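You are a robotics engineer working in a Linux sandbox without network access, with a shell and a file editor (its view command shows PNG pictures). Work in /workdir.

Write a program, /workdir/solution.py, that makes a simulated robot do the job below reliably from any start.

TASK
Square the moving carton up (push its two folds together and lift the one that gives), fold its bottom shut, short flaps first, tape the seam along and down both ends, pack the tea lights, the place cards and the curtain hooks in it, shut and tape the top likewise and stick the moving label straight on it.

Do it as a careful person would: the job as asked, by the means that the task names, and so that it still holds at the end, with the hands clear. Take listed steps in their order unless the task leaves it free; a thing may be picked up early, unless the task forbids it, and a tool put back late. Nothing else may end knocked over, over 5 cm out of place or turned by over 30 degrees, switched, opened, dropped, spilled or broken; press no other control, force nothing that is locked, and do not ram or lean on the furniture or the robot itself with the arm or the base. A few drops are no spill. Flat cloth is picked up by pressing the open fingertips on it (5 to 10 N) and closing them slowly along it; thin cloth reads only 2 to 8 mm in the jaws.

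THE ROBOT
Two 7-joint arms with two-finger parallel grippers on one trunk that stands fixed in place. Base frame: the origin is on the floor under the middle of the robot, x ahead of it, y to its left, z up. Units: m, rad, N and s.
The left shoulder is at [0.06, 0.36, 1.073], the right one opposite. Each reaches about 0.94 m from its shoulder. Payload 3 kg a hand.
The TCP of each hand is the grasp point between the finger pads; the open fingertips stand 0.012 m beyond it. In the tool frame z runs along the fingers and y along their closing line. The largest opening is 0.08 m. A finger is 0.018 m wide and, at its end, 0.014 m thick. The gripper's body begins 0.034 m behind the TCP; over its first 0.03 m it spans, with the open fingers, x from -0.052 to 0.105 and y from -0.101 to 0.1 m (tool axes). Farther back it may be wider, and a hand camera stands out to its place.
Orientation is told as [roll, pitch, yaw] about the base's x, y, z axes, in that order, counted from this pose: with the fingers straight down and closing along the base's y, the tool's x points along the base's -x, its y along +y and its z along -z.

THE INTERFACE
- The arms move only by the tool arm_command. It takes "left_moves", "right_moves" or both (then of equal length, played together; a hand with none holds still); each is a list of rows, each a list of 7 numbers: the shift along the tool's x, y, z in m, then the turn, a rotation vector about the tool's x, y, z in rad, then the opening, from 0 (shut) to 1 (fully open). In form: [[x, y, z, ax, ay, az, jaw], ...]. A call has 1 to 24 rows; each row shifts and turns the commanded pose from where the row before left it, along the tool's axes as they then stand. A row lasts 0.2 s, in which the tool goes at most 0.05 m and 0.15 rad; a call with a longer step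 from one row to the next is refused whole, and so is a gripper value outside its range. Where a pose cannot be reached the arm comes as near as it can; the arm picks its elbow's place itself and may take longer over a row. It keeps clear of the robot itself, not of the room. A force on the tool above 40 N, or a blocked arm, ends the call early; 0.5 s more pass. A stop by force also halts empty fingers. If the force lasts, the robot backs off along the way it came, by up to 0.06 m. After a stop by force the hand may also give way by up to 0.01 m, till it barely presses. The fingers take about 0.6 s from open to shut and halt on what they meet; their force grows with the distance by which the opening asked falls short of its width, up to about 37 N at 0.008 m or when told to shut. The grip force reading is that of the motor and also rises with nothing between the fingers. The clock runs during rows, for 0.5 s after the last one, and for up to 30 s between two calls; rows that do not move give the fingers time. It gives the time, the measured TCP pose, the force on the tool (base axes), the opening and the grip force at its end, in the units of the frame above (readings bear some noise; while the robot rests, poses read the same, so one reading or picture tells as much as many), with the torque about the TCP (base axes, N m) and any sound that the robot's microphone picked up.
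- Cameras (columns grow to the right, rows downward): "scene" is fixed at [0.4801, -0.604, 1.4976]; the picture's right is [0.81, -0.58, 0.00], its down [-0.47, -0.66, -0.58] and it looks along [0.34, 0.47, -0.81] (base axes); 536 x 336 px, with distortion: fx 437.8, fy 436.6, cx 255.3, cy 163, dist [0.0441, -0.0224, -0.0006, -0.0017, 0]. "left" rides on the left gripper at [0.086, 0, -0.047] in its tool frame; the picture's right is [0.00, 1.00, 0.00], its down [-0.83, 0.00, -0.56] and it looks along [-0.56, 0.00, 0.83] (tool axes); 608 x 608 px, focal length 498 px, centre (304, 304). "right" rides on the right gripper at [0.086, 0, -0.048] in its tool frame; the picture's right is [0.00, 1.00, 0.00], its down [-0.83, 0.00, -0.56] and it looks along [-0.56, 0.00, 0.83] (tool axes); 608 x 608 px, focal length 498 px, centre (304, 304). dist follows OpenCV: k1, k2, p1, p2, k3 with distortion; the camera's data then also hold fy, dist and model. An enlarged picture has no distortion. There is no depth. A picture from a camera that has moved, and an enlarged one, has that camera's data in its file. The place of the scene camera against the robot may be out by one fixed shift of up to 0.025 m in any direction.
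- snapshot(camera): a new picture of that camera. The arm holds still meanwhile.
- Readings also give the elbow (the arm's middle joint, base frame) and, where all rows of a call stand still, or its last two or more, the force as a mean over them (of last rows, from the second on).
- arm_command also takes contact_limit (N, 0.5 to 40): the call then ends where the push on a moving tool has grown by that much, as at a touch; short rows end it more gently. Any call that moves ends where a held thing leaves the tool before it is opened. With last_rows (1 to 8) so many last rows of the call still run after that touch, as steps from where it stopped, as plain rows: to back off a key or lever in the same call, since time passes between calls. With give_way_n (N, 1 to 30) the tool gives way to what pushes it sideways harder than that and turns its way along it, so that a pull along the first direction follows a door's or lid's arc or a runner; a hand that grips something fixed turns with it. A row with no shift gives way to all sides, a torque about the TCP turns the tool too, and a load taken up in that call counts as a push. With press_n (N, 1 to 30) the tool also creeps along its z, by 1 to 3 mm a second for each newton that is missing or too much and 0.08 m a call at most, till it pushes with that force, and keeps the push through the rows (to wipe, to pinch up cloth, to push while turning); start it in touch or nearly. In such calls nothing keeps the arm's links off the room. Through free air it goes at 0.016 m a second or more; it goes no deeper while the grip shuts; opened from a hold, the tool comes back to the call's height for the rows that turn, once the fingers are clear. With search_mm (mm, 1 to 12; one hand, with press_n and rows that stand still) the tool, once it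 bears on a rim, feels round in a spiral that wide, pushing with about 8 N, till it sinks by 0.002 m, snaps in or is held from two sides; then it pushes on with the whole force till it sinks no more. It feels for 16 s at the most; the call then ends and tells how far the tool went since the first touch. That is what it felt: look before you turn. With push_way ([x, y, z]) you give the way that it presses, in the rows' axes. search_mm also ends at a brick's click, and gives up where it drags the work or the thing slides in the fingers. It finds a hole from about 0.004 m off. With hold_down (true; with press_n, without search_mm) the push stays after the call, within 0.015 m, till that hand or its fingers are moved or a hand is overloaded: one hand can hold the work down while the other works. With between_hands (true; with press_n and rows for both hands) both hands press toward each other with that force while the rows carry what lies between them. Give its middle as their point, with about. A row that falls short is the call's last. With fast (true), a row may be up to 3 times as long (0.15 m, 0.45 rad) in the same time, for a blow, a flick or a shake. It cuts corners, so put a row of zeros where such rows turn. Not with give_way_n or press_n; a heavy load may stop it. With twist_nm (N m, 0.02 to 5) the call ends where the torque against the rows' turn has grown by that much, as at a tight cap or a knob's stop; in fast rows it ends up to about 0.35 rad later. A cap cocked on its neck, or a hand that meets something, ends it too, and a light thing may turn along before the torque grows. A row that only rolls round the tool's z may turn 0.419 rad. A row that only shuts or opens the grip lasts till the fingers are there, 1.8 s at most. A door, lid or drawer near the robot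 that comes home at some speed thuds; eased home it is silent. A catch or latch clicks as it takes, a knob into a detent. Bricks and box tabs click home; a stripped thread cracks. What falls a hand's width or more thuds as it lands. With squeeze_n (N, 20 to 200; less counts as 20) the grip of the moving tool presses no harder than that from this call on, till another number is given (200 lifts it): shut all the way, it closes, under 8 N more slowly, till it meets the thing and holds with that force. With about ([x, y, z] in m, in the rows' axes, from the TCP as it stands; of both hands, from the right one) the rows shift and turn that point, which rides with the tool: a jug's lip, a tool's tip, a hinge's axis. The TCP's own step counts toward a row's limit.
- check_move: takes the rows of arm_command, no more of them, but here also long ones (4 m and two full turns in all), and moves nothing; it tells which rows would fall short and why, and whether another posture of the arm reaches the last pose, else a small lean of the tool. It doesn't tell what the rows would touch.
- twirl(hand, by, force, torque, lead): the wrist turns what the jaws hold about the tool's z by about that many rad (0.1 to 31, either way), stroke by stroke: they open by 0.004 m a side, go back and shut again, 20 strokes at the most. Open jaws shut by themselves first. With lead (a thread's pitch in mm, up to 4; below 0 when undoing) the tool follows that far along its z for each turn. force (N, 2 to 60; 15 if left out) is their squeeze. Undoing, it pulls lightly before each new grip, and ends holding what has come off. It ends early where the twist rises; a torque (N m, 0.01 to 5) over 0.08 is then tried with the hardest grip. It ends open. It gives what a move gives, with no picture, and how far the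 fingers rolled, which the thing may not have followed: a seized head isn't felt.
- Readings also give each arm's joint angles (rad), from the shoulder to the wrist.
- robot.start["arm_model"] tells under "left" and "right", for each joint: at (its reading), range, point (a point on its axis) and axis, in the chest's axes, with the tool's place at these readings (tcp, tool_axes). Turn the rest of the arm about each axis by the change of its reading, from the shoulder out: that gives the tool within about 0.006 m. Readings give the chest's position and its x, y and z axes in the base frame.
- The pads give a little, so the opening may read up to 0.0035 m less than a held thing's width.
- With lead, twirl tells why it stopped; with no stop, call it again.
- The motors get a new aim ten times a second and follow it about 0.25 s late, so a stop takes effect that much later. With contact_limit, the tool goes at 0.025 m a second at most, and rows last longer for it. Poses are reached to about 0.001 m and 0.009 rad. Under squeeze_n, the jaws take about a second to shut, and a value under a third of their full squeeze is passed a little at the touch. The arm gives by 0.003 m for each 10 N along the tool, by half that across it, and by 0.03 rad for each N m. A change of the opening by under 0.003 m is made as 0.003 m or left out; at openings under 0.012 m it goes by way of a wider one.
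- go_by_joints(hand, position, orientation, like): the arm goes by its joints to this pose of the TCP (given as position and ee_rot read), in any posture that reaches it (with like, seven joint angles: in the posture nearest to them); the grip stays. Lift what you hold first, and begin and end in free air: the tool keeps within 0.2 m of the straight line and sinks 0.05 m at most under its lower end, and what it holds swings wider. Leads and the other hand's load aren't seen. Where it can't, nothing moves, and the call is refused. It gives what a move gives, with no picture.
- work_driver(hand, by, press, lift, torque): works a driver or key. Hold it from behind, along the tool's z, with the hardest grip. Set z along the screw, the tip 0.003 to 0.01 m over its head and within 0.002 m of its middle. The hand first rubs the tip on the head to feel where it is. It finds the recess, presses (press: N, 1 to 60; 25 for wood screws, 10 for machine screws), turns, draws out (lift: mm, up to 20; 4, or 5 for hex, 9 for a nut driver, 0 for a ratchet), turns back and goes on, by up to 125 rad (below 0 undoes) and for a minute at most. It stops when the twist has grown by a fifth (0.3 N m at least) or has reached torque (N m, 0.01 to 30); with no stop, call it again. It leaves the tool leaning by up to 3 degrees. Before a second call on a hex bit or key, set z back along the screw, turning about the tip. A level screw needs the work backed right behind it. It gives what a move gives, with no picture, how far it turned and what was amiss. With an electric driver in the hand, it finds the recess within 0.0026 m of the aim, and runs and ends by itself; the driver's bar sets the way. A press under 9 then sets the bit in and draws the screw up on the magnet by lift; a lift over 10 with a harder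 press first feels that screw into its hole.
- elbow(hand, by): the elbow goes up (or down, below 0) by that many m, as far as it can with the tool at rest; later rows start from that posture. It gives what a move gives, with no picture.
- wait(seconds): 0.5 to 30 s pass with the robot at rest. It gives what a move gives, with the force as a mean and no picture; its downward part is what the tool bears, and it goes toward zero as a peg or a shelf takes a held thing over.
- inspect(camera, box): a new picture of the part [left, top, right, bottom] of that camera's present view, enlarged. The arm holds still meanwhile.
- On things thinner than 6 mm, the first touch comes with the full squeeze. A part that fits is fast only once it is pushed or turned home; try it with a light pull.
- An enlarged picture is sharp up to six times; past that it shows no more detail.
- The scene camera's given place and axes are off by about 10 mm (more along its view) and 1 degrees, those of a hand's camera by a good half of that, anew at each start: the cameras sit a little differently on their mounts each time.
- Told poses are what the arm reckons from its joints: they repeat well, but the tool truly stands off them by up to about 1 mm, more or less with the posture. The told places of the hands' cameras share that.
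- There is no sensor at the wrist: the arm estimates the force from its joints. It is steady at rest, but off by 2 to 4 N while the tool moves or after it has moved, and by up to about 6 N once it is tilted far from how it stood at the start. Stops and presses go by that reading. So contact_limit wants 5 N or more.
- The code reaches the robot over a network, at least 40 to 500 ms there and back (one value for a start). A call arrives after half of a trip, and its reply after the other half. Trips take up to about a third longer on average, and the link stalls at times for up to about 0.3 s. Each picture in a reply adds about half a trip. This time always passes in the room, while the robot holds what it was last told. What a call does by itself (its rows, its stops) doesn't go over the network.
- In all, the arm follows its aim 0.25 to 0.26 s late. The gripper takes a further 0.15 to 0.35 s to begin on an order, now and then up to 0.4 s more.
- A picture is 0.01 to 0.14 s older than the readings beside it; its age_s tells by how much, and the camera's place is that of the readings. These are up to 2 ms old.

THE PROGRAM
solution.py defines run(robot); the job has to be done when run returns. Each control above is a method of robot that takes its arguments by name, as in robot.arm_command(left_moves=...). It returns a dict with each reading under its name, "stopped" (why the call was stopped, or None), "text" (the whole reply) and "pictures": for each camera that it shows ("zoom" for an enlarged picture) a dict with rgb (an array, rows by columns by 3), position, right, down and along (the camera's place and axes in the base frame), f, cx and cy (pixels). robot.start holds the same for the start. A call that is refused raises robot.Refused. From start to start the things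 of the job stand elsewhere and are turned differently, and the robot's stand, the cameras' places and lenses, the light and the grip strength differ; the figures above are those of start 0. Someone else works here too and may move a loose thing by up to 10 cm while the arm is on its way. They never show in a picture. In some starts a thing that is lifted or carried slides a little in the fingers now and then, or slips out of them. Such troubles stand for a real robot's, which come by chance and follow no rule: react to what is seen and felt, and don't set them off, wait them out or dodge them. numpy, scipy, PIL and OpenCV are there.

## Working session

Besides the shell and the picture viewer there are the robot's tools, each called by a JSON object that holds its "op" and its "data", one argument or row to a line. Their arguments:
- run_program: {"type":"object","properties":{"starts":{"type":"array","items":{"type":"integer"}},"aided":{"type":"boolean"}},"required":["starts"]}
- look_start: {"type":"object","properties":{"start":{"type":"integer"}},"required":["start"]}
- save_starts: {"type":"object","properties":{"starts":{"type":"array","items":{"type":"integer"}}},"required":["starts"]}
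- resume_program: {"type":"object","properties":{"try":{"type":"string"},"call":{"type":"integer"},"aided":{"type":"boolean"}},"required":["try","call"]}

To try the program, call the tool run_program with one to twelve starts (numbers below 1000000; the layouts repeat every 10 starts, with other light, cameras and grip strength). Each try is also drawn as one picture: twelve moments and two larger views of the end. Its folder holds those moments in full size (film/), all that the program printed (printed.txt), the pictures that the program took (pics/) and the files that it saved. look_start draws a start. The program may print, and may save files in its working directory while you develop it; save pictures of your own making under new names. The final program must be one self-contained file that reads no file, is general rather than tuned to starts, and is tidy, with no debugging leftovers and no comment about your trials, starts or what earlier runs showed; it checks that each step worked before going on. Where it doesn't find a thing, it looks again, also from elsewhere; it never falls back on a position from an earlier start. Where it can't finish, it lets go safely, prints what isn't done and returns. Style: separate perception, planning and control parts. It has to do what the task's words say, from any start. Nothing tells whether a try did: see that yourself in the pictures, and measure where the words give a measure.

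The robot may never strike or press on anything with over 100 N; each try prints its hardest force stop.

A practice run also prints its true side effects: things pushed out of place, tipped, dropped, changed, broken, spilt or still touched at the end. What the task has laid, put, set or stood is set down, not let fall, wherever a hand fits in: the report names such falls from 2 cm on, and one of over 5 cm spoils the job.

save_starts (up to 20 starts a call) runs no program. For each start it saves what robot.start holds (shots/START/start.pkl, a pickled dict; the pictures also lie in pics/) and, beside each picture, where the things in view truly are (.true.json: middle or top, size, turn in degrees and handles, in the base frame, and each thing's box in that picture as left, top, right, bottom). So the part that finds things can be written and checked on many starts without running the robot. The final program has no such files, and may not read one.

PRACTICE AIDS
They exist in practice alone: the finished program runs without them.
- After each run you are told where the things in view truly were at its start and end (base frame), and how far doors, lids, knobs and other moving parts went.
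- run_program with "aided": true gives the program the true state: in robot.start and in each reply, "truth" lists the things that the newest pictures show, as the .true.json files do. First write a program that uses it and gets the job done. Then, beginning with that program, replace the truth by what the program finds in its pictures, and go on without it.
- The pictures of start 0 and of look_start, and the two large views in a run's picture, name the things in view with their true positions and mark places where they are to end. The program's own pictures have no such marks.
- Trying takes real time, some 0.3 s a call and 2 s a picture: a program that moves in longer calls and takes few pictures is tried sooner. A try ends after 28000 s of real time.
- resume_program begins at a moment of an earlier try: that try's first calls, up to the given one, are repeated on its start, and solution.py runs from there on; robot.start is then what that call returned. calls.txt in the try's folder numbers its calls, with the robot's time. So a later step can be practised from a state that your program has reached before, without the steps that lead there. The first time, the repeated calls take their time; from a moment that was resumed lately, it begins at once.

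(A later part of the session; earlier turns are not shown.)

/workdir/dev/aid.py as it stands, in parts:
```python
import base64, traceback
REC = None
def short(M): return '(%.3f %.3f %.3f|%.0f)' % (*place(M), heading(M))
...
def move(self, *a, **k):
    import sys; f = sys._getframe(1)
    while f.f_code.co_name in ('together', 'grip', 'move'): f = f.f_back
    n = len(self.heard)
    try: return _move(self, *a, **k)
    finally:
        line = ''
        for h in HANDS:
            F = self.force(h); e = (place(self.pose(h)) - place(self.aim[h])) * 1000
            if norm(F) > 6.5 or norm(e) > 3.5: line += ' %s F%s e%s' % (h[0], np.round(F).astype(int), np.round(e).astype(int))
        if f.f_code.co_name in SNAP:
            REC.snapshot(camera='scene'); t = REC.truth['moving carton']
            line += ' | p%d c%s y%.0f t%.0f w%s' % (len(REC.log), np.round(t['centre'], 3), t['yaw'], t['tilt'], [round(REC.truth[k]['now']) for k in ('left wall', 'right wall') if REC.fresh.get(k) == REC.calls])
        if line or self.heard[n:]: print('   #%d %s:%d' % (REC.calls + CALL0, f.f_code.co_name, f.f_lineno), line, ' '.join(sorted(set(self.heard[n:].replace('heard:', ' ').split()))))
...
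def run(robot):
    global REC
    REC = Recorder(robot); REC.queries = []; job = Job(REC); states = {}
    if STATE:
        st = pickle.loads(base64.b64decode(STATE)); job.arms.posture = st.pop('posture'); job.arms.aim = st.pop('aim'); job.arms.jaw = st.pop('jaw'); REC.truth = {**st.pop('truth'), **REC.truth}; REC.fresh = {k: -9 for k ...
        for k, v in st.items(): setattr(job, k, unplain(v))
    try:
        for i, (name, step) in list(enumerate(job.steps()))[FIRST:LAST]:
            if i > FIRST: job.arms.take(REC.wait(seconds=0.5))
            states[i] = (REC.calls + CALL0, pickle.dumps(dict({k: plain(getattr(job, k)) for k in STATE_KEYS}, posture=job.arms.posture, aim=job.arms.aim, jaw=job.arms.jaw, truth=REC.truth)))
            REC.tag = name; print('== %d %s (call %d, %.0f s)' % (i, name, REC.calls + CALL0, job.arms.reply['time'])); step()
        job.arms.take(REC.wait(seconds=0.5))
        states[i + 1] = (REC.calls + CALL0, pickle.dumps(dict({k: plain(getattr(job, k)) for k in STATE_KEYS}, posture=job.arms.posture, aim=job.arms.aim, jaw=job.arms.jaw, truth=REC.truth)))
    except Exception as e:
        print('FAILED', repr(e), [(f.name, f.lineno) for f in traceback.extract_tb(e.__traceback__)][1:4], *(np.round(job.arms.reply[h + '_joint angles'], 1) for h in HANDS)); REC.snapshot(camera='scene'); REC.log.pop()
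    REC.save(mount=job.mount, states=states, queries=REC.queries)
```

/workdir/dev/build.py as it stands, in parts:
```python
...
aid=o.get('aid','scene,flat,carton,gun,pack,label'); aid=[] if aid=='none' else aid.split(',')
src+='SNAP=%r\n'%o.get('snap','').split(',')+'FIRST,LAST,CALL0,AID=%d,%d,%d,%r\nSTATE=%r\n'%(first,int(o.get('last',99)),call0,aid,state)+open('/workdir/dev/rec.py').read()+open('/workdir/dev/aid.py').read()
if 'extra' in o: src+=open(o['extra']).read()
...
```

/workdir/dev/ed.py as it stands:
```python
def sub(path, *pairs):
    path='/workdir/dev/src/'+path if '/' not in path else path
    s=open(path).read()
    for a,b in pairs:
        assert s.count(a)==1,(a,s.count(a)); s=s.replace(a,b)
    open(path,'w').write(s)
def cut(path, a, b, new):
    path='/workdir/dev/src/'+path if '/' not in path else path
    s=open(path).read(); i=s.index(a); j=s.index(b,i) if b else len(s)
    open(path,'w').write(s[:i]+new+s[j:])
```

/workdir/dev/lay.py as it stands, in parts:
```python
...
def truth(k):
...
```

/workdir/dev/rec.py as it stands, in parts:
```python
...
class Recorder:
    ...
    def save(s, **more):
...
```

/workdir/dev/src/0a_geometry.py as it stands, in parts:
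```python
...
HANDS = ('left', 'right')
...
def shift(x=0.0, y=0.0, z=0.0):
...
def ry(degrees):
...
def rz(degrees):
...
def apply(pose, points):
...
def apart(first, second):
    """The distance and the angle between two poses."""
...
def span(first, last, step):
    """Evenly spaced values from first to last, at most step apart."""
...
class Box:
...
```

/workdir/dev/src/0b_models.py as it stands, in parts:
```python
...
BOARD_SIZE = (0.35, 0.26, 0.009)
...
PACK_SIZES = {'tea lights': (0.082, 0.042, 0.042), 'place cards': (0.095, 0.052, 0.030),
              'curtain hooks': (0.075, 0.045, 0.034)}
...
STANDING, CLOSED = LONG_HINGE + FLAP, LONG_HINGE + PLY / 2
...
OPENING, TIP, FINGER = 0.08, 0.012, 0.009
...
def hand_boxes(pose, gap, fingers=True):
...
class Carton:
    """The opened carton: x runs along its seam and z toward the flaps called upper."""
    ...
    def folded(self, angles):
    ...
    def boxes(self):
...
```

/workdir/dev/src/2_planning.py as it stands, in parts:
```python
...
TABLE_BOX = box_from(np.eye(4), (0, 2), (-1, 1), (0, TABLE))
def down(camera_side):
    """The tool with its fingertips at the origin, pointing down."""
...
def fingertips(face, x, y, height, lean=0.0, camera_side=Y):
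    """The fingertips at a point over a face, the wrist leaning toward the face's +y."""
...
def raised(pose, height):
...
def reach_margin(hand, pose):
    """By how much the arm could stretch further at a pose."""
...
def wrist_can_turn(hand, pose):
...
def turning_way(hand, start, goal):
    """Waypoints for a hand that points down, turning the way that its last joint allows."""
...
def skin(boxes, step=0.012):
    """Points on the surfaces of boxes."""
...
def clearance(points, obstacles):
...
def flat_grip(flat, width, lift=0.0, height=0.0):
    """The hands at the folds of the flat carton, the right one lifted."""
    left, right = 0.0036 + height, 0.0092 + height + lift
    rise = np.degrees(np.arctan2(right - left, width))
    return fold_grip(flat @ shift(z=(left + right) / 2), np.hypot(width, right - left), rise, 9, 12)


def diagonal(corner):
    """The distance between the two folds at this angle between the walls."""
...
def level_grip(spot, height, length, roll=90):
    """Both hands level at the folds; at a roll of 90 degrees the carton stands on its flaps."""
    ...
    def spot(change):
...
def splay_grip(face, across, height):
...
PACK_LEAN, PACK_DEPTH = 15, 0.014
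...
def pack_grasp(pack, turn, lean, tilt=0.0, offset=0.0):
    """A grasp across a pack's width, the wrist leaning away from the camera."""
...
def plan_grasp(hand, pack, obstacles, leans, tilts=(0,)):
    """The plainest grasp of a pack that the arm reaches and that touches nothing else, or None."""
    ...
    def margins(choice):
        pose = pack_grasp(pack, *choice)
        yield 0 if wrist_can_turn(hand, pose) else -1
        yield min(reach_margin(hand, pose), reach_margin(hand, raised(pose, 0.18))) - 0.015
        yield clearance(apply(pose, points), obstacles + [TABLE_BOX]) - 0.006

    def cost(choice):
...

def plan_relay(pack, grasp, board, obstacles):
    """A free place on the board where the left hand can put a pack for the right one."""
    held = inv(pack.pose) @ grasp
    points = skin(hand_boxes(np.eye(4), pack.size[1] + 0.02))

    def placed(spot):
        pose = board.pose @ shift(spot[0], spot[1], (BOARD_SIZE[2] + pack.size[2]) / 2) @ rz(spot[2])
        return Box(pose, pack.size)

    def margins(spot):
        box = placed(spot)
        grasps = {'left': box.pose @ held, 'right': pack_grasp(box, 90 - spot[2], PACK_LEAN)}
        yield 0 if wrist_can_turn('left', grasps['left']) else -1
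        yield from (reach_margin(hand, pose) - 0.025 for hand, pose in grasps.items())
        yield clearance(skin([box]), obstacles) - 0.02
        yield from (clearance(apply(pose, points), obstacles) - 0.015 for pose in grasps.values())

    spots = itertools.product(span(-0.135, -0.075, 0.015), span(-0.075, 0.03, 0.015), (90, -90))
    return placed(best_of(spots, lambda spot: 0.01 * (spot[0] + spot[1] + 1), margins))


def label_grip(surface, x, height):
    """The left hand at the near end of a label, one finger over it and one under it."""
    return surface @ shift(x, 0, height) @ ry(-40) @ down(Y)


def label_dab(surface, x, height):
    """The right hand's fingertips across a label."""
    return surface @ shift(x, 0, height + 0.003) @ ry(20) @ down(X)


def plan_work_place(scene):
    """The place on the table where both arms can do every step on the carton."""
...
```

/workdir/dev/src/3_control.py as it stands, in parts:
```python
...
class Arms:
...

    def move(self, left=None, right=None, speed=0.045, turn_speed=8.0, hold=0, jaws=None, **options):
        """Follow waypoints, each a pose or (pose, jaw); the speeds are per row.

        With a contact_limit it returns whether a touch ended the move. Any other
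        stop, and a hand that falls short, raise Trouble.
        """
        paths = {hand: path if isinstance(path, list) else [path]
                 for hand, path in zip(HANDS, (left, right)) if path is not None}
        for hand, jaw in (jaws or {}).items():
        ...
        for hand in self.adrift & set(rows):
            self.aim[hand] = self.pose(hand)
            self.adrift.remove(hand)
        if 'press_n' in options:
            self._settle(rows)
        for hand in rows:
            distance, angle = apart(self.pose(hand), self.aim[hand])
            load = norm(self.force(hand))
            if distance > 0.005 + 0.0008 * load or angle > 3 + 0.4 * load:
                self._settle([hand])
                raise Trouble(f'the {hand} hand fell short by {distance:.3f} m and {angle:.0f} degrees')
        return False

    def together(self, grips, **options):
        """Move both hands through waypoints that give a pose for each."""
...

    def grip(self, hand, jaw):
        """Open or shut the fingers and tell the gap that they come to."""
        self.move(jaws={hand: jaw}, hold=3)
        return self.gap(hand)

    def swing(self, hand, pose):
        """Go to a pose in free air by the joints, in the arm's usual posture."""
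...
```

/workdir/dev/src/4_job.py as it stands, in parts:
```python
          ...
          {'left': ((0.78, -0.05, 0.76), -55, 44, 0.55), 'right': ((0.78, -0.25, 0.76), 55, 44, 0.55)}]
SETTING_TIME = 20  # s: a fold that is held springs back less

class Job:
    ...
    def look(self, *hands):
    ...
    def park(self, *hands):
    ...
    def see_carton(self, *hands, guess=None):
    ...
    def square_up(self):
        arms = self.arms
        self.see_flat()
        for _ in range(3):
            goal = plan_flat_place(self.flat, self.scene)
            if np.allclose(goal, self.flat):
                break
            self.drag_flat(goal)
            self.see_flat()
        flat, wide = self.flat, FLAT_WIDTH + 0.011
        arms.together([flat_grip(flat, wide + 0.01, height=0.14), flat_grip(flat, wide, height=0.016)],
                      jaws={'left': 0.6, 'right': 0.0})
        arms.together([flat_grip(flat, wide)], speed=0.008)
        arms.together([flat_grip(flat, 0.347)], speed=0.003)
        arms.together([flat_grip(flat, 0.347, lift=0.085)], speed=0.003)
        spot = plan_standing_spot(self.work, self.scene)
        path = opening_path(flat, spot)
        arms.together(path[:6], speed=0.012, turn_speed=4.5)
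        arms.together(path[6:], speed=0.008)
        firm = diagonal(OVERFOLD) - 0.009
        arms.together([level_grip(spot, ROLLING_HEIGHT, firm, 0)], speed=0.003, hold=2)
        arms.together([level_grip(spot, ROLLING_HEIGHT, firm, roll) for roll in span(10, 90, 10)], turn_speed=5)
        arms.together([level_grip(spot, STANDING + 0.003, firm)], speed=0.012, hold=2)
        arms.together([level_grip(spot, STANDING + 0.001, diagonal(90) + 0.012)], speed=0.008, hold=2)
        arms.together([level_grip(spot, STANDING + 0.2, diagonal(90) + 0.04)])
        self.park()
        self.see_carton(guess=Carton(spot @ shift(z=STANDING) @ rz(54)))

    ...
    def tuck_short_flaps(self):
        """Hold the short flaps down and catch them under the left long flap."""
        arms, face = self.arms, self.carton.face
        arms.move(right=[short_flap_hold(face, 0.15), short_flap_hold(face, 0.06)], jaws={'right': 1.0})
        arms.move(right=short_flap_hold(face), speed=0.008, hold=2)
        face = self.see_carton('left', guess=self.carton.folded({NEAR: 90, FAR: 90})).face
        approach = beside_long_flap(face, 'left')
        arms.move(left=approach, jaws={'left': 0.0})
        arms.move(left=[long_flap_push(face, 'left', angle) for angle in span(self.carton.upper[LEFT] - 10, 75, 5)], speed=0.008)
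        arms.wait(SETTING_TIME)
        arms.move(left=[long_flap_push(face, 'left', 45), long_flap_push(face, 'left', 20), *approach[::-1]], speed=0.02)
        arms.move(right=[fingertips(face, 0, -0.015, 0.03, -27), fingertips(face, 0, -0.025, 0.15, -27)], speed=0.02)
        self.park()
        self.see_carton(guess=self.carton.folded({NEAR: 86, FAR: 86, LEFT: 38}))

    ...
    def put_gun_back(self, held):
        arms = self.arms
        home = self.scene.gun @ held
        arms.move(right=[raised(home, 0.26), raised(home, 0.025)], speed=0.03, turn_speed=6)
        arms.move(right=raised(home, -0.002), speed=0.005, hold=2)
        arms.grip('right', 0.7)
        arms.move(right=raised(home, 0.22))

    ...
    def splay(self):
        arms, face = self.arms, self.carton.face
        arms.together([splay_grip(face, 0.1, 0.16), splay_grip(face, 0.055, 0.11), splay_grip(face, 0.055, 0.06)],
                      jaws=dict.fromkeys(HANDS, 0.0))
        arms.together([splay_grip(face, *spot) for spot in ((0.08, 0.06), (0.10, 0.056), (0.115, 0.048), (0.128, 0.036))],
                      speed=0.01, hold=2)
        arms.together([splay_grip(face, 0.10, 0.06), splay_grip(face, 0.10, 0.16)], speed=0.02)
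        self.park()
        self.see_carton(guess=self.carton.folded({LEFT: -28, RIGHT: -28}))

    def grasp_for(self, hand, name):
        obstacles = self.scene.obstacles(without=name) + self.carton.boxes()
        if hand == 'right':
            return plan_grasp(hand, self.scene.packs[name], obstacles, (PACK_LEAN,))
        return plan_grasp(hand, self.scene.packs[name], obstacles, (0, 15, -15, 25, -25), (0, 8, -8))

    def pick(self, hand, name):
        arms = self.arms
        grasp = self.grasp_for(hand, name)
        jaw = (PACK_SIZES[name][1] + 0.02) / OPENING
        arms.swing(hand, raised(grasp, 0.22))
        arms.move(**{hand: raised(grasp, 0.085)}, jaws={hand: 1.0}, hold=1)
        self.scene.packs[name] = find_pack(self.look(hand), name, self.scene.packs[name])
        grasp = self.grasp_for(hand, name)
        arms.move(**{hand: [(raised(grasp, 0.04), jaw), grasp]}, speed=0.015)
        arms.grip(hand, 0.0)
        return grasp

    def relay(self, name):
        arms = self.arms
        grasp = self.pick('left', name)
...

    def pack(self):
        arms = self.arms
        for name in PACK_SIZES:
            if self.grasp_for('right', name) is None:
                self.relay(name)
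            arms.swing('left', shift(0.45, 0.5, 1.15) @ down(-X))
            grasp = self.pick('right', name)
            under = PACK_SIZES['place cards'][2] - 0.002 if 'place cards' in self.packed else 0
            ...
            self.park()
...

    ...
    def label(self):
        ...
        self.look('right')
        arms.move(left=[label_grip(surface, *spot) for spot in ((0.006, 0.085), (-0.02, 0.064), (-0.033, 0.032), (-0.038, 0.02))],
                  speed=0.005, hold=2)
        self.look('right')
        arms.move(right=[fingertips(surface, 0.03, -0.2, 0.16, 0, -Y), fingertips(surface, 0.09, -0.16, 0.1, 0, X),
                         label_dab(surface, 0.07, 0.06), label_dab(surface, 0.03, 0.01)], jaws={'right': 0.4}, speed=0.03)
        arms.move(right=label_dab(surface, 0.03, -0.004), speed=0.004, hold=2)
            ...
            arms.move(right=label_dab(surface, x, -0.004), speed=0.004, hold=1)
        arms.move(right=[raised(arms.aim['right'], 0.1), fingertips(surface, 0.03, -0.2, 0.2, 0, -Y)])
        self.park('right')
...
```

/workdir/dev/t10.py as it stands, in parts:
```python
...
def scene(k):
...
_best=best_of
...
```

```bash
cd /workdir; python3 - <<'E'
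exec(open('dev/ed.py').read())
sub('/workdir/dev/aid.py',("job.arms.aim = st.pop('aim');","aim = st.pop('aim'); job.arms.aim = {h: aim[h] if apart(aim[h], job.arms.aim[h])[0] < 0.02 else job.arms.aim[h] for h in HANDS};"),
("import base64, traceback\n","import base64, traceback, builtins\nLOG = []\ndef print(*a, **k): LOG.append(' '.join(map(str, a)))\n"),
("    REC.save(mount=job.mount, states=states, queries=REC.queries)","    REC.save(mount=job.mount, states=states, queries=REC.queries); open('log.txt', 'w').write('\\n'.join(LOG) + '\\n'); builtins.print(LOG[-1][:200])"))
E
python3 dev/build.py from=068_start24:1 call=30 last=2 extra=dev/x3.py
```

```text
resume 068_start24 call 16
```

{"op": "resume_program", "data": {
  "try": "068_start24",
  "call": 30,
  "aided": true
}}

```text
start 24: the program ran to its end; ended at 85 s after 20 calls; force stops 0; side effects: moving carton is still touched; moving carton back is still touched; moving carton left is still touched; picture: runs/070_start24/film.png
truly, at the start (base frame, m): moving carton middle [0.797, -0.275, 0.742], turned -94.0 degrees; tea lights middle [0.705, -0.086, 0.77], turned -3.0 degrees; moving carton inside top [0.752, -0.272, 0.823], turned -94.0 degrees; place cards middle [0.674, 0.031, 0.764], turned -89.0 degrees; curtain hooks middle [0.759, 0.034, 0.766], turned -80.0 degrees; moving label middle [0.893, -0.003, 0.824], turned -85.0 degrees; moving carton left bottom flap middle [0.711, -0.239, 0.748], turned to 0.0 degrees (shut 90.0, open 0.0); moving carton front bottom flap middle [0.705, -0.269, 0.742], turned to 0.0 degrees (shut 90.0, open 0.0); black felt board middle [0.812, -0.001, 0.744], turned -85.0 degrees; moving carton back bottom flap middle [0.695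, -0.428, 0.751], turned to 0.0 degrees (shut 90.0, open 0.0); moving carton right bottom flap middle [0.697, -0.459, 0.745], turned to -0.0 degrees (shut 90.0, open 0.0)
truly, at the end (base frame, m): moving carton middle [0.658, -0.308, 0.743], turned -84.0 degrees; tea lights middle [0.705, -0.086, 0.77], turned -3.0 degrees; place cards middle [0.674, 0.031, 0.764], turned -89.0 degrees; curtain hooks middle [0.759, 0.034, 0.766], turned -80.0 degrees; moving label middle [0.893, -0.003, 0.824], turned -85.0 degrees; moving carton left wall middle [0.655, -0.278, 0.75], turned to 2.0 degrees (shut 90.0, open 0.0); moving carton back wall middle [0.676, -0.467, 0.75], turned to 178.0 degrees (shut 90.0, open 0.0); moving carton left top flap middle [0.742, -0.269, 0.75], turned to 0.0 degrees (shut 90.0, open 0.0); moving carton left bottom flap middle [0.568, -0.288, 0.75], turned to 0.0 degrees (shut 90.0, open 0.0); moving carton back bottom flap middle [0.585, -0.477, 0.75], turned to -0.0 degrees (shut 90.0, open 0.0); moving carton back top flap middle [0.766, -0.457, 0.75], turned to 0.0 degrees (shut 90.0, open 0.0); moving carton front top flap middle [0.749, -0.298, 0.743], turned to 0.2 degrees (shut 90.0, open 0.0); moving carton front bottom flap middle [0.567, -0.318, 0.743], turned to 0.4 degrees (shut 90.0, open 0.0); red tape gun middle [0.801, -0.642, 0.769], turned 7.0 degrees; black felt board middle [0.812, -0.001, 0.744], turned -85.0 degrees; label feeder middle [0.919, -0.001, 0.786], turned -85.0 degrees
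truly, parts that move: moving carton left bottom flap turns from 90 (shut) to 0 (open) degrees: 0 at the start, 0 to 0 on the way, 0 at the end; moving carton front bottom flap turns from 90 (shut) to 0 (open) degrees: 0 at the start, 0 to 0.4 on the way, 0.4 at the end; moving carton back bottom flap turns from 90 (shut) to 0 (open) degrees: 0 at the start, 0 to 0 on the way, -0 at the end; moving carton right bottom flap turns from 90 (shut) to 0 (open) degrees: -0 at the start, -0 to -0 on the way, -0 at the end; moving carton back wall turns from 90 (shut) to 0 (open) degrees: 178 at the start, 178 to 178 on the way, 178 at the end; moving carton left wall turns from 90 (shut) to 0 (open) degrees: 2 at the start, 2 to 2 on the way, 2 at the end; moving carton back top flap turns from 90 (shut) to 0 (open) degrees: 0 at the start, 0 to 0 on the way, 0 at the end; moving carton front top flap turns from 90 (shut) to 0 (open) degrees: 0.1 at the start, 0.1 to 0.2 on the way, 0.2 at the end
0.347 (array([-1,  8,  5]), array([3.1, 2.8, 2.4])) (array([-1, -6,  8]), array([ 0. , -3.4,  5.2])) (0.666 -0.388 0.740|6) [0.676, -0.467, 0.75] 178.0
```

```bash
cd /workdir; cat runs/070*/log.txt; python3 dev/show.py 380 4 070 -10 -9 -8 -7 -6 -5 -2 -1
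```

```text
== 1 square the carton up (call 30, 58 s)
  flat (0.662 -0.375 0.740|6) guess (0.791 -0.355 0.740|-4)
down (array([1, 1, 1]), array([ 1.4, -0.3,  0.3])) (array([-2,  0,  1]), array([-0.5, -0.2,  2.4])) (0.662 -0.375 0.740|6) [0.67, -0.454, 0.751] 178.0
0.38 (array([1, 1, 0]), array([ 0.9, -0.2,  0.4])) (array([ 0, -2,  0]), array([-0.4, -0.4,  1. ])) (0.662 -0.375 0.740|6) [0.67, -0.454, 0.751] 178.0
0.37 (array([-1, 11,  3]), array([ 2.2,  3.7, -0. ])) (array([  1, -10,   0]), array([-0.9, -6.1,  2.2])) (0.663 -0.376 0.740|6) [0.672, -0.455, 0.751] 178.0
0.36 (array([0, 7, 5]), array([2.7, 2.8, 2. ])) (array([-1, -6,  7]), array([ 0.5, -3.1,  4.9])) (0.665 -0.381 0.740|6) [0.675, -0.46, 0.751] 178.0
0.347 (array([-1,  8,  5]), array([3.1, 2.8, 2.4])) (array([-1, -6,  8]), array([ 0. , -3.4,  5.2])) (0.666 -0.388 0.740|6) [0.676, -0.467, 0.75] 178.0
/workdir/runs/070_start24 (1520, 760)
```

View /workdir/v/a.png

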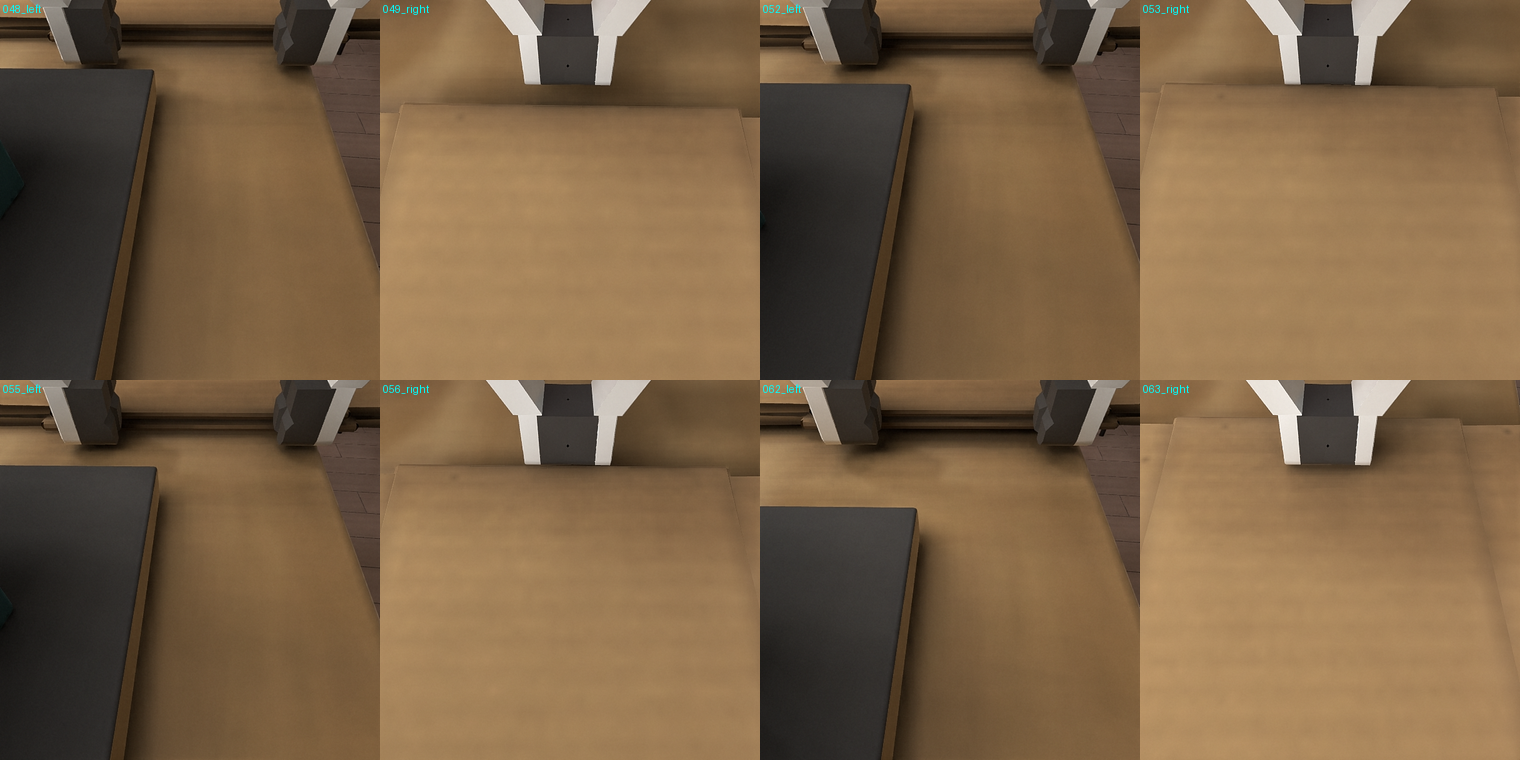

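```bash
cd /workdir; cat > /tmp/e.py <<'E'
exec(open('dev/ed.py').read())
sub('2_planning.py',("0.0092 + height + lift","0.0078 + height + lift"),
("""        yield clearance(apply(pose, points), obstacles + [TABLE_BOX]) - 0.006
""","""        for height in span(0, 0.12, 0.03):
            yield clearance(apply(raised(pose, height), points), obstacles + [TABLE_BOX]) - 0.008
"""),
("return surface @ shift(x, 0, height + 0.003) @ ry(20) @ down(X)","return surface @ shift(x, 0, height + 0.003) @ rz(25) @ ry(20) @ down(X)"))
cut('2_planning.py','def plan_relay(','def label_grip','''def plan_relay(hand, pack, grasp, board, obstacles):
    """A free place on the board where a pack can be put so that the right hand gets at it."""
    held = inv(pack.pose) @ grasp
    points = skin(hand_boxes(np.eye(4), pack.size[1] + 0.02))

    def placed(spot):
        pose = board.pose @ shift(spot[0], spot[1], (BOARD_SIZE[2] + pack.size[2]) / 2) @ rz(spot[2])
        return Box(pose, pack.size)

    def margins(spot):
        box = placed(spot)
        grasps = (hand, box.pose @ held), ('right', pack_grasp(box, 0 if spot[2] > 0 else 180, PACK_LEAN))
        yield from (0 if wrist_can_turn(*grasp) else -1 for grasp in grasps)
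        yield from (reach_margin(side, raised(pose, height)) - 0.022 for side, pose in grasps for height in (0, 0.18))
        yield clearance(skin([box]), obstacles) - 0.015
        for (_, pose), height in itertools.product(grasps, span(0, 0.12, 0.04)):
            yield clearance(apply(raised(pose, height), points), obstacles) - 0.014

    spots = itertools.product(span(-0.145, -0.025, 0.01), span(-0.095, 0.045, 0.01), (90, -90, 60, -120))
    return placed(best_of(spots, lambda spot: 0.005 * (spot[0] + spot[1] + 1) + 2e-4 * (abs(spot[2]) != 90), margins))


''')
sub('3_control.py',("hold=0, jaws=None, **options)","hold=0, jaws=None, slack=0.005, **options)"),
("if distance > 0.005 + 0.0008 * load or angle > 3 + 0.4 * load:","if distance > slack + 0.0008 * load or angle > 600 * slack + 0.4 * load:"),
("    def grip(self, hand, jaw):",'''    def trim(self):
        """With both hands at rest in free air, take up what they stand off their aims."""
        self.aim = {hand: self.pose(hand) for hand in HANDS}

    def grip(self, hand, jaw):'''))
sub('4_job.py',("""flat_grip(flat, wide, height=0.016)],
                      jaws={'left': 0.6, 'right': 0.0})
""","""flat_grip(flat, wide, height=0.016)],
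                      jaws={'left': 0.6, 'right': 0.0}, hold=3)
        arms.trim()
"""),
("arms.together([level_grip(spot, STANDING + 0.2, diagonal(90) + 0.04)])","arms.together([level_grip(spot, STANDING + 0.2, diagonal(90) + 0.03, 60)], slack=0.05)"),
("""        arms, face = self.arms, self.carton.face
        arms.together([splay_grip(face, 0.1, 0.16)""","""        self.bring_near('tea lights')
        arms, face = self.arms, self.carton.face
        arms.together([splay_grip(face, 0.1, 0.16)"""),
("self.see_carton(guess=self.carton.folded({LEFT: -28, RIGHT: -28}))","self.see_carton(guess=self.carton.folded(SPLAYED))"),
("SETTING_TIME = 20","SPLAYED = {LEFT: -28, RIGHT: -28}\nSETTING_TIME = 20"),
("""            if self.grasp_for('right', name) is None:
                self.relay(name)
""","""            self.bring_near(name)
"""),
("""        arms.move(right=[fingertips(surface, 0.03, -0.2, 0.16, 0, -Y), fingertips(surface, 0.09, -0.16, 0.1, 0, X),
                         label_dab(surface, 0.07, 0.06)""","""        arms.move(right=[label_dab(surface, 0.07, 0.06)"""),
("""        arms.move(left=[label_grip(surface, *spot) for spot in""","""        arms.swing('right', label_dab(surface @ shift(y=-0.2), 0.08, 0.12))
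        arms.move(left=[label_grip(surface, *spot) for spot in"""),
("""                  speed=0.005, hold=2)
        self.look('right')
""","""                  speed=0.005, hold=2)
"""),
("arms.move(right=[raised(arms.aim['right'], 0.1), fingertips(surface, 0.03, -0.2, 0.2, 0, -Y)])","arms.move(right=raised(arms.aim['right'], 0.15))"))
cut('4_job.py','    def grasp_for(','    def pick(','''    def grasp_for(self, hand, name, carton=None):
        obstacles = self.scene.obstacles(without=name) + (carton or self.carton).boxes()
        if hand == 'right':
            return plan_grasp(hand, self.scene.packs[name], obstacles, (PACK_LEAN,))
        return plan_grasp(hand, self.scene.packs[name], obstacles, (0, 15, -15, 25, -25), (0, 8, -8))

''')
cut('4_job.py','    def relay(','    def pack(','''    def bring_near(self, name):
        """If the right hand cannot take a pack from beside the spread flaps, put it where it can."""
        arms, splayed = self.arms, self.carton.folded(SPLAYED)
        if self.grasp_for('right', name, splayed) is not None:
            return
        hand = 'left' if self.grasp_for('left', name) is not None else 'right'
        grasp = self.pick(hand, name)
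        pack = self.scene.packs[name]
        obstacles = self.scene.obstacles(without=name)[1:] + splayed.boxes()
        goal = plan_relay(hand, pack, grasp, self.scene.board, obstacles)
        there = goal.pose @ inv(pack.pose) @ grasp
        above = raised(grasp, 0.17)
        arms.move(**{hand: [above, *turning_way(hand, above, raised(there, 0.17)), raised(there, 0.015)]},
                  speed=0.025, turn_speed=7)
        arms.move(**{hand: there}, speed=0.005, hold=1)
        arms.grip(hand, (pack.size[1] + 0.02) / OPENING)
        arms.move(**{hand: raised(there, 0.2)})
        self.scene.packs[name] = goal
        self.park(hand)

''')
sub('4_job.py',("            arms.swing('left', shift(0.45, 0.5, 1.15) @ down(-X))\n",""),
("        arms.swing(hand, raised(grasp, 0.22))\n","        if hand == 'right':\n            arms.swing('left', ASIDE)\n        arms.swing(hand, raised(grasp, 0.22))\n"),
("SPLAYED = {","ASIDE = shift(0.45, 0.5, 1.15) @ down(-X)\nSPLAYED = {"),
("        self.park(hand)\n\n    def pack","        self.park(*HANDS[::-1] if hand == 'right' else ['left'])\n\n    def pack"))
E
python3 /tmp/e.py; cat > dev/t12.py <<'E'
exec(open('dev/t10.py').read().split("if __name__")[0])
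quiet=[False]
def best_of(c,cost,margins):
    b=_best(c,cost,margins); m=np.array(list(margins(b))); best_of.last=(np.round(b,3),round(min(m)*1000)); return b
def gf(S,C,hand,name):
    ob=S.obstacles(without=name)+C.boxes()
    return plan_grasp(hand,S.packs[name],ob,(PACK_LEAN,)) if hand=='right' else plan_grasp(hand,S.packs[name],ob,(0,15,-15,25,-25),(0,8,-8))
for k in range(10):
    S,F=scene(k); W=plan_work_place(S); C=Carton(W@shift(z=CLOSED),lower=(90,)*4); SP=C.folded({LEFT:-28,RIGHT:-28}); print(k,best_of.last); t=time.time()
    for name in PACK_SIZES:
        now=C if name=='tea lights' else SP
        if gf(S,SP,'right',name) is None:
            hand='left' if gf(S,now,'left',name) is not None else 'right'; g=gf(S,now,hand,name); a=best_of.last
            if g is None: print('    ',name,'NONE',a); S.packs.pop(name); continue
            S.packs[name]=plan_relay(hand,S.packs[name],g,S.board,S.obstacles(without=name)[1:]+SP.boxes()); b=best_of.last
            print('    ',name,hand,a,'->',b,gf(S,SP,'right',name) is not None,best_of.last)
        S.packs.pop(name)
    print('     %.0fs'%(time.time()-t))
S=np.eye(4)
for x in (0.03,):
  for turn in (0,15,25,35):
    R=S@shift(x,0,-0.001)@rz(turn)@ry(20)@down(X); print(turn,[round(clearance(skin(hand_boxes(R,0.032),0.005),hand_boxes(label_grip(S,*p),0.016))*1000) for p in ((-0.038,0.02),(-0.036,0.03))])
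E
python3 dev/t12.py
```

```text
0 (array([ 0.65, -0.19, -2.5 ]), 0)
     curtain hooks left (array([180.   , -25.   ,   0.   ,   0.012]), 0) -> (array([ -0.145,  -0.095, -90.   ]), 0) True (array([180,  15,   0,   0]), 0)
     0s
1 (array([ 0.64, -0.2 ,  0.  ]), 0)
     curtain hooks left (array([180.   , -25.   ,   0.   ,   0.012]), 0) -> (array([ -0.145,  -0.095, -90.   ]), 0) True (array([180,  15,   0,   0]), 0)
     0s
2 (array([ 0.64, -0.23, -7.5 ]), -5)
     tea lights left (array([180,   0,   0,   0]), 0) -> (array([  -0.095,   -0.045, -120.   ]), -4) True (array([180,  15,   0,   0]), 0)
     curtain hooks left (array([180.   , -25.   ,   0.   ,   0.012]), 0) -> (array([ -0.145,  -0.035, -90.   ]), 0) True (array([180,  15,   0,   0]), 0)
     2s
3 (array([ 0.65, -0.19, -2.5 ]), 0)
     curtain hooks left (array([180, -25,  -8,   0]), 0) -> (array([ -0.145,  -0.095, -90.   ]), 0) True (array([180,  15,   0,   0]), 0)
     0s
4 (array([ 0.67, -0.27,  2.5 ]), -34)
     tea lights left (array([180.   , -25.   ,   8.   ,   0.012]), -2) -> (array([ -0.085,  -0.045, -90.   ]), -13) True (array([180.   ,  15.   ,   0.   ,   0.012]), 0)
     curtain hooks left (array([180, -25,  -8,   0]), 0) -> (array([ -0.145,  -0.025, -90.   ]), 0) True (array([180,  15,   0,   0]), 0)
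     2s
5 (array([ 0.65, -0.19, -2.5 ]), 0)
     tea lights left (array([180,   0,   0,   0]), 0) -> (array([ -0.145,  -0.095, -90.   ]), 0) True (array([180,  15,   0,   0]), 0)
     place cards left (array([180,   0,  -8,   0]), 0) -> (array([ -0.145,  -0.095, -90.   ]), 0) True (array([180,  15,   0,   0]), 0)
     curtain hooks left (array([180.   , -25.   ,   0.   ,   0.012]), 0) -> (array([ -0.145,  -0.095, -90.   ]), 0) True (array([180,  15,   0,   0]), 0)
     0s
6 (array([ 0.66, -0.17, -5.  ]), 1)
     curtain hooks left (array([180.   , -25.   ,   0.   ,   0.012]), 0) -> (array([ -0.145,  -0.065, -90.   ]), 0) True (array([180,  15,   0,   0]), 0)
     0s
7 (array([ 0.66, -0.23, -5.  ]), -8)
     tea lights left (array([180,   0,   0,   0]), 0) -> (array([  -0.095,   -0.045, -120.   ]), -4) True (array([180,  15,   0,   0]), 0)
     curtain hooks left (array([180.   , -25.   ,   0.   ,   0.012]), 0) -> (array([ -0.145,  -0.035, -90.   ]), 0) True (array([180,  15,   0,   0]), 0)
     2s
8 (array([ 0.63, -0.22,  0.  ]), 0)
     curtain hooks left (array([180.   , -25.   ,   0.   ,   0.012]), 0) -> (array([ -0.145,  -0.085, -90.   ]), 0) True (array([180,  15,   0,   0]), 0)
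     0s
9 (array([ 0.66, -0.18, -2.5 ]), -1)
     curtain hooks left (array([180.   , -25.   ,   0.   ,   0.012]), 0) -> (array([ -0.145,  -0.075, -90.   ]), 0) True (array([180,  15,   0,   0]), 0)
     0s
0 [15, 15]
15 [10, 9]
25 [6, 5]
35 [2, 1]
```

```bash
cd /workdir; python3 - <<'E'
exec(open('dev/ed.py').read())
sub('2_planning.py',("@ rz(25) @ ry(20)","@ rz(15) @ ry(20)"))
sub('4_job.py',("above = raised(grasp, 0.17)","above = raised(grasp, 0.11)"),("raised(there, 0.17)","raised(there, 0.11)"))
sub('/workdir/dev/aid.py',("if REC.fresh.get(k) == REC.calls])","if REC.fresh.get(k) == REC.calls]) + ' tea %s' % REC.truth['tea lights']['centre'][:2]"))
E
python3 dev/build.py snap=square_up
```

```text
(no output)
```

{"op": "run_program", "data": {
  "starts": [30,31,32,33,34,35,36,37,38,39],
  "aided": true
}}

```text
start 30: the program ran to its end; ended at 114 s after 65 calls; force stops 1, the hardest at 40 N; side effects: moving carton back is still touched; picture: runs/071_start30/film.png
truly, at the start (base frame, m): moving carton middle [0.738, -0.127, 0.742], turned -94.0 degrees; tea lights middle [0.657, 0.07, 0.77], turned -7.0 degrees; moving carton inside top [0.693, -0.124, 0.823], turned -94.0 degrees; place cards middle [0.636, 0.19, 0.764], turned -93.0 degrees; curtain hooks middle [0.721, 0.186, 0.766], turned -84.0 degrees; moving label middle [0.851, 0.138, 0.824], turned -89.0 degrees; moving carton back bottom flap middle [0.637, -0.281, 0.751], turned to 0.0 degrees (shut 90.0, open 0.0); moving carton back wall middle [0.728, -0.286, 0.751], turned to 178.0 degrees (shut 90.0, open 0.0); moving carton front bottom flap middle [0.647, -0.121, 0.742], turned to 0.0 degrees (shut 90.0, open 0.0); moving carton left bottom flap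 middle [0.652, -0.091, 0.748], turned to 0.0 degrees (shut 90.0, open 0.0); moving carton left wall middle [0.74, -0.097, 0.748], turned to 2.0 degrees (shut 90.0, open 0.0); moving carton back top flap middle [0.819, -0.292, 0.751], turned to 0.0 degrees (shut 90.0, open 0.0); black felt board middle [0.771, 0.147, 0.744], turned -89.0 degrees; moving carton front top flap middle [0.829, -0.132, 0.742], turned to 0.0 degrees (shut 90.0, open 0.0); moving carton left top flap middle [0.827, -0.102, 0.748], turned to 0.0 degrees (shut 90.0, open 0.0); red tape gun middle [0.749, -0.506, 0.769], turned -11.0 degrees
truly, at the end (base frame, m): moving carton middle [0.588, -0.195, 0.742], turned -69.0 degrees; tea lights middle [0.657, 0.07, 0.77], turned -7.0 degrees; place cards middle [0.636, 0.19, 0.764], turned -93.0 degrees; curtain hooks middle [0.721, 0.186, 0.766], turned -84.0 degrees; moving carton back wall middle [0.587, -0.189, 0.906], turned to 88.1 degrees (shut 90.0, open 0.0); moving carton back top flap middle [0.672, -0.156, 0.906], turned to -0.9 degrees (shut 90.0, open 0.0); moving carton back bottom flap middle [0.502, -0.222, 0.906], turned to 0.0 degrees (shut 90.0, open 0.0); moving carton right wall middle [0.629, -0.296, 0.824], turned to 91.9 degrees (shut 90.0, open 0.0); moving carton left wall middle [0.547, -0.088, 0.824], turned to 91.9 degrees (shut 90.0, open 0.0); moving carton right top flap middle [0.71, -0.265, 0.823], turned to -1.2 degrees (shut 90.0, open 0.0); moving carton right bottom flap middle [0.547, -0.328, 0.824], turned to -0.0 degrees (shut 90.0, open 0.0); moving carton left top flap middle [0.629, -0.057, 0.823], turned to 1.5 degrees (shut 90.0, open 0.0); moving carton left bottom flap middle [0.466, -0.119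, 0.825], turned to 0.0 degrees (shut 90.0, open 0.0); moving carton front top flap middle [0.673, -0.161, 0.742], turned to 0.9 degrees (shut 90.0, open 0.0); moving carton front bottom flap middle [0.503, -0.228, 0.743], turned to 0.0 degrees (shut 90.0, open 0.0); red tape gun middle [0.749, -0.506, 0.769], turned -11.0 degrees
truly, parts that move: moving carton back bottom flap turns from 90 (shut) to 0 (open) degrees: 0 at the start, 0 to 0 on the way, 0 at the end; moving carton back wall turns from 90 (shut) to 0 (open) degrees: 178 at the start, 45 to 178 on the way, 88.1 at the end; moving carton front bottom flap turns from 90 (shut) to 0 (open) degrees: 0 at the start, 0 to 0.1 on the way, 0 at the end; moving carton left bottom flap turns from 90 (shut) to 0 (open) degrees: 0 at the start, 0 to 0 on the way, 0 at the end; moving carton left wall turns from 90 (shut) to 0 (open) degrees: 2 at the start, 2 to 135.1 on the way, 91.9 at the end; moving carton back top flap turns from 90 (shut) to 0 (open) degrees: 0 at the start, -9.4 to 0 on the way, -0.9 at the end; moving carton front top flap turns from 90 (shut) to 0 (open) degrees: 0 at the start, 0 to 1.3 on the way, 0.9 at the end; moving carton left top flap turns from 90 (shut) to 0 (open) degrees: 0 at the start, 0 to 14.7 on the way, 1.5 at the end
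FAILED Trouble('the arm stopped: stopped in row 11 (right hand): the force on the tool passed its limit at 40 N (the readings are from after the stop); the commanded pose is now the measured one') [('

start 31: the program ran to its end; ended at 140 s after 84 calls; force stops 0; side effects: moving carton back top is still touched; picture: runs/071_start31/film.png
truly, at the start (base frame, m): moving carton middle [0.736, -0.14, 0.742], turned -93.0 degrees; tea lights middle [0.671, 0.053, 0.77], turned -6.0 degrees; moving carton inside top [0.691, -0.138, 0.823], turned -93.0 degrees; place cards middle [0.647, 0.172, 0.764], turned -92.0 degrees; curtain hooks middle [0.732, 0.171, 0.766], turned -83.0 degrees; moving label middle [0.864, 0.126, 0.824], turned -88.0 degrees; moving carton back bottom flap middle [0.636, -0.295, 0.751], turned to 0.0 degrees (shut 90.0, open 0.0); moving carton front bottom flap middle [0.645, -0.135, 0.742], turned to 0.0 degrees (shut 90.0, open 0.0); moving carton left bottom flap middle [0.65, -0.105, 0.748], turned to 0.0 degrees (shut 90.0, open 0.0); moving carton back wall middle [0.727, -0.3, 0.751], turned to 178.0 degrees (shut 90.0, open 0.0); moving carton left wall middle [0.738, -0.11, 0.748], turned to 2.0 degrees (shut 90.0, open 0.0); moving carton back top flap middle [0.819, -0.305, 0.751], turned to 0.0 degrees (shut 90.0, open 0.0); moving carton front top flap middle [0.827, -0.145, 0.742], turned to 0.0 degrees (shut 90.0, open 0.0); moving carton left top flap middle [0.825, -0.115, 0.748], turned to 0.0 degrees (shut 90.0, open 0.0); black felt board middle [0.783, 0.133, 0.744], turned -88.0 degrees
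truly, at the end (base frame, m): moving carton middle [0.27, -0.203, 0.208], turned -113.0 degrees; tea lights middle [0.671, 0.059, 0.77], turned -6.0 degrees; place cards middle [0.647, 0.172, 0.764], turned -92.0 degrees; curtain hooks middle [0.732, 0.171, 0.766], turned -83.0 degrees; moving label middle [0.864, 0.126, 0.824], turned -88.0 degrees
truly, parts that move: moving carton back bottom flap turns from 90 (shut) to 0 (open) degrees: 0 at the start, 0 to 0 on the way, 0 at the end; moving carton front bottom flap turns from 90 (shut) to 0 (open) degrees: 0 at the start, -0.1 to 3 on the way, 3 at the end; moving carton left bottom flap turns from 90 (shut) to 0 (open) degrees: 0 at the start, 0 to 0 on the way, 0 at the end; moving carton back wall turns from 90 (shut) to 0 (open) degrees: 178 at the start, 45 to 178 on the way, 45 at the end; moving carton left wall turns from 90 (shut) to 0 (open) degrees: 2 at the start, 2 to 135 on the way, 135 at the end; moving carton back top flap turns from 90 (shut) to 0 (open) degrees: 0 at the start, -14.5 to 0 on the way, -11.8 at the end; moving carton front top flap turns from 90 (shut) to 0 (open) degrees: 0 at the start, -21.4 to 0 on the way, -21.4 at the end; moving carton left top flap turns from 90 (shut) to 0 (open) degrees: 0 at the start, -0.1 to 31.8 on the way, 17.7 at the end
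FAILED Trouble('the carton does not stay at the working place') [('turn_to_work', 978)] [ 0.9 -0.1 -0.3  1.8  0.   1.2 -0.4] [ 0.9 -0.5 -0.8  2.1 -0.3  1.3 -0.7]

start 32: the program ran to its end; ended at 562 s after 230 calls; force stops 0; side effects: none; picture: runs/071_start32/film.png
truly, at the start (base frame, m): moving carton middle [0.755, -0.23, 0.742], turned -90.0 degrees; tea lights middle [0.65, -0.03, 0.77], turned -8.0 degrees; moving carton inside top [0.71, -0.23, 0.823], turned -90.0 degrees; place cards middle [0.63, 0.09, 0.764], turned -94.0 degrees; curtain hooks middle [0.715, 0.085, 0.766], turned -85.0 degrees; moving label middle [0.845, 0.035, 0.824], turned -90.0 degrees; moving carton back bottom flap middle [0.664, -0.39, 0.751], turned to 0.0 degrees (shut 90.0, open 0.0); moving carton right bottom flap middle [0.667, -0.42, 0.745], turned to -0.0 degrees (shut 90.0, open 0.0); moving carton back wall middle [0.755, -0.39, 0.751], turned to 178.0 degrees (shut 90.0, open 0.0); moving carton right wall middle [0.755, -0.421, 0.745], turned to 2.0 degrees (shut 90.0, open 0.0); moving carton front bottom flap middle [0.664, -0.23, 0.742], turned to 0.0 degrees (shut 90.0, open 0.0); moving carton left bottom flap middle [0.667, -0.2, 0.748], turned to 0.0 degrees (shut 90.0, open 0.0); black felt board middle [0.765, 0.045, 0.744], turned -90.0 degrees; label feeder middle [0.871, 0.035, 0.786], turned -90.0 degrees; moving carton left wall middle [0.755, -0.2, 0.748], turned to 2.0 degrees (shut 90.0, open 0.0); moving carton back top flap middle [0.846, -0.39, 0.751], turned to 0.0 degrees (shut 90.0, open 0.0)
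truly, at the end (base frame, m): moving carton middle [0.661, -0.15, 0.792], turned -3.0 degrees; tea lights middle [0.582, -0.23, 0.769], turned -95.0 degrees; moving carton inside top [0.656, -0.232, 0.749], turned -3.0 degrees; place cards middle [0.658, -0.215, 0.759], turned -93.0 degrees; curtain hooks middle [0.715, 0.085, 0.766], turned -85.0 degrees; moving label middle [0.845, 0.035, 0.824], turned -90.0 degrees; moving carton back top flap middle [0.644, -0.33, 0.882], turned to -27.6 degrees (shut 90.0, open 0.0); moving carton front top flap middle [0.662, -0.128, 0.878], turned to -29.9 degrees (shut 90.0, open 0.0); moving carton right top flap middle [0.766, -0.236, 0.881], turned to -0.9 degrees (shut 90.0, open 0.0); moving carton left top flap middle [0.542, -0.223, 0.881], turned to 0.1 degrees (shut 90.0, open 0.0); moving carton back wall middle [0.645, -0.312, 0.795], turned to 88.0 degrees (shut 90.0, open 0.0); moving carton right wall middle [0.765, -0.238, 0.794], turned to 92.0 degrees (shut 90.0, open 0.0); moving carton left wall middle [0.542, -0.224, 0.794], turned to 92.0 degrees (shut 90.0, open 0.0); moving carton back bottom flap middle [0.648, -0.273, 0.743], turned to 89.1 degrees (shut 90.0, open 0.0); moving carton front bottom flap middle [0.659, -0.191, 0.742], turned to 89.4 degrees (shut 90.0, open 0.0); moving carton right bottom flap middle [0.724, -0.235, 0.747], turned to 89.7 degrees (shut 90.0, open 0.0)
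truly, parts that move: moving carton back bottom flap turns from 90 (shut) to 0 (open) degrees: 0 at the start, -5.4 to 90.3 on the way, 89.1 at the end; moving carton right bottom flap turns from 90 (shut) to 0 (open) degrees: -0 at the start, -0 to 96.2 on the way, 89.7 at the end; moving carton back wall turns from 90 (shut) to 0 (open) degrees: 178 at the start, 45 to 178 on the way, 88 at the end; moving carton right wall turns from 90 (shut) to 0 (open) degrees: 2 at the start, 2 to 135 on the way, 92 at the end; moving carton front bottom flap turns from 90 (shut) to 0 (open) degrees: 0 at the start, -0.3 to 90.3 on the way, 89.4 at the end; moving carton left bottom flap turns from 90 (shut) to 0 (open) degrees: 0 at the start, 0 to 96.9 on the way, 89.7 at the end; moving carton left wall turns from 90 (shut) to 0 (open) degrees: 2 at the start, 2 to 135.1 on the way, 92 at the end; moving carton back top flap turns from 90 (shut) to 0 (open) degrees: 0 at the start, -58.5 to 4.1 on the way, -27.6 at the end
FAILED Trouble('the left arm cannot get there: it found no way there; nothing moved') [('pack', 1182), ('park', 899), ('swing', 839)] [-0.4 -0.5  0.   2.3  0.   1.3 -0.3] [-1.8 -1.1  1.6  1.9  1.4  1.

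start 33: the program ran to its end; ended at 495 s after 199 calls; force stops 0; side effects: none; picture: runs/071_start33/film.png
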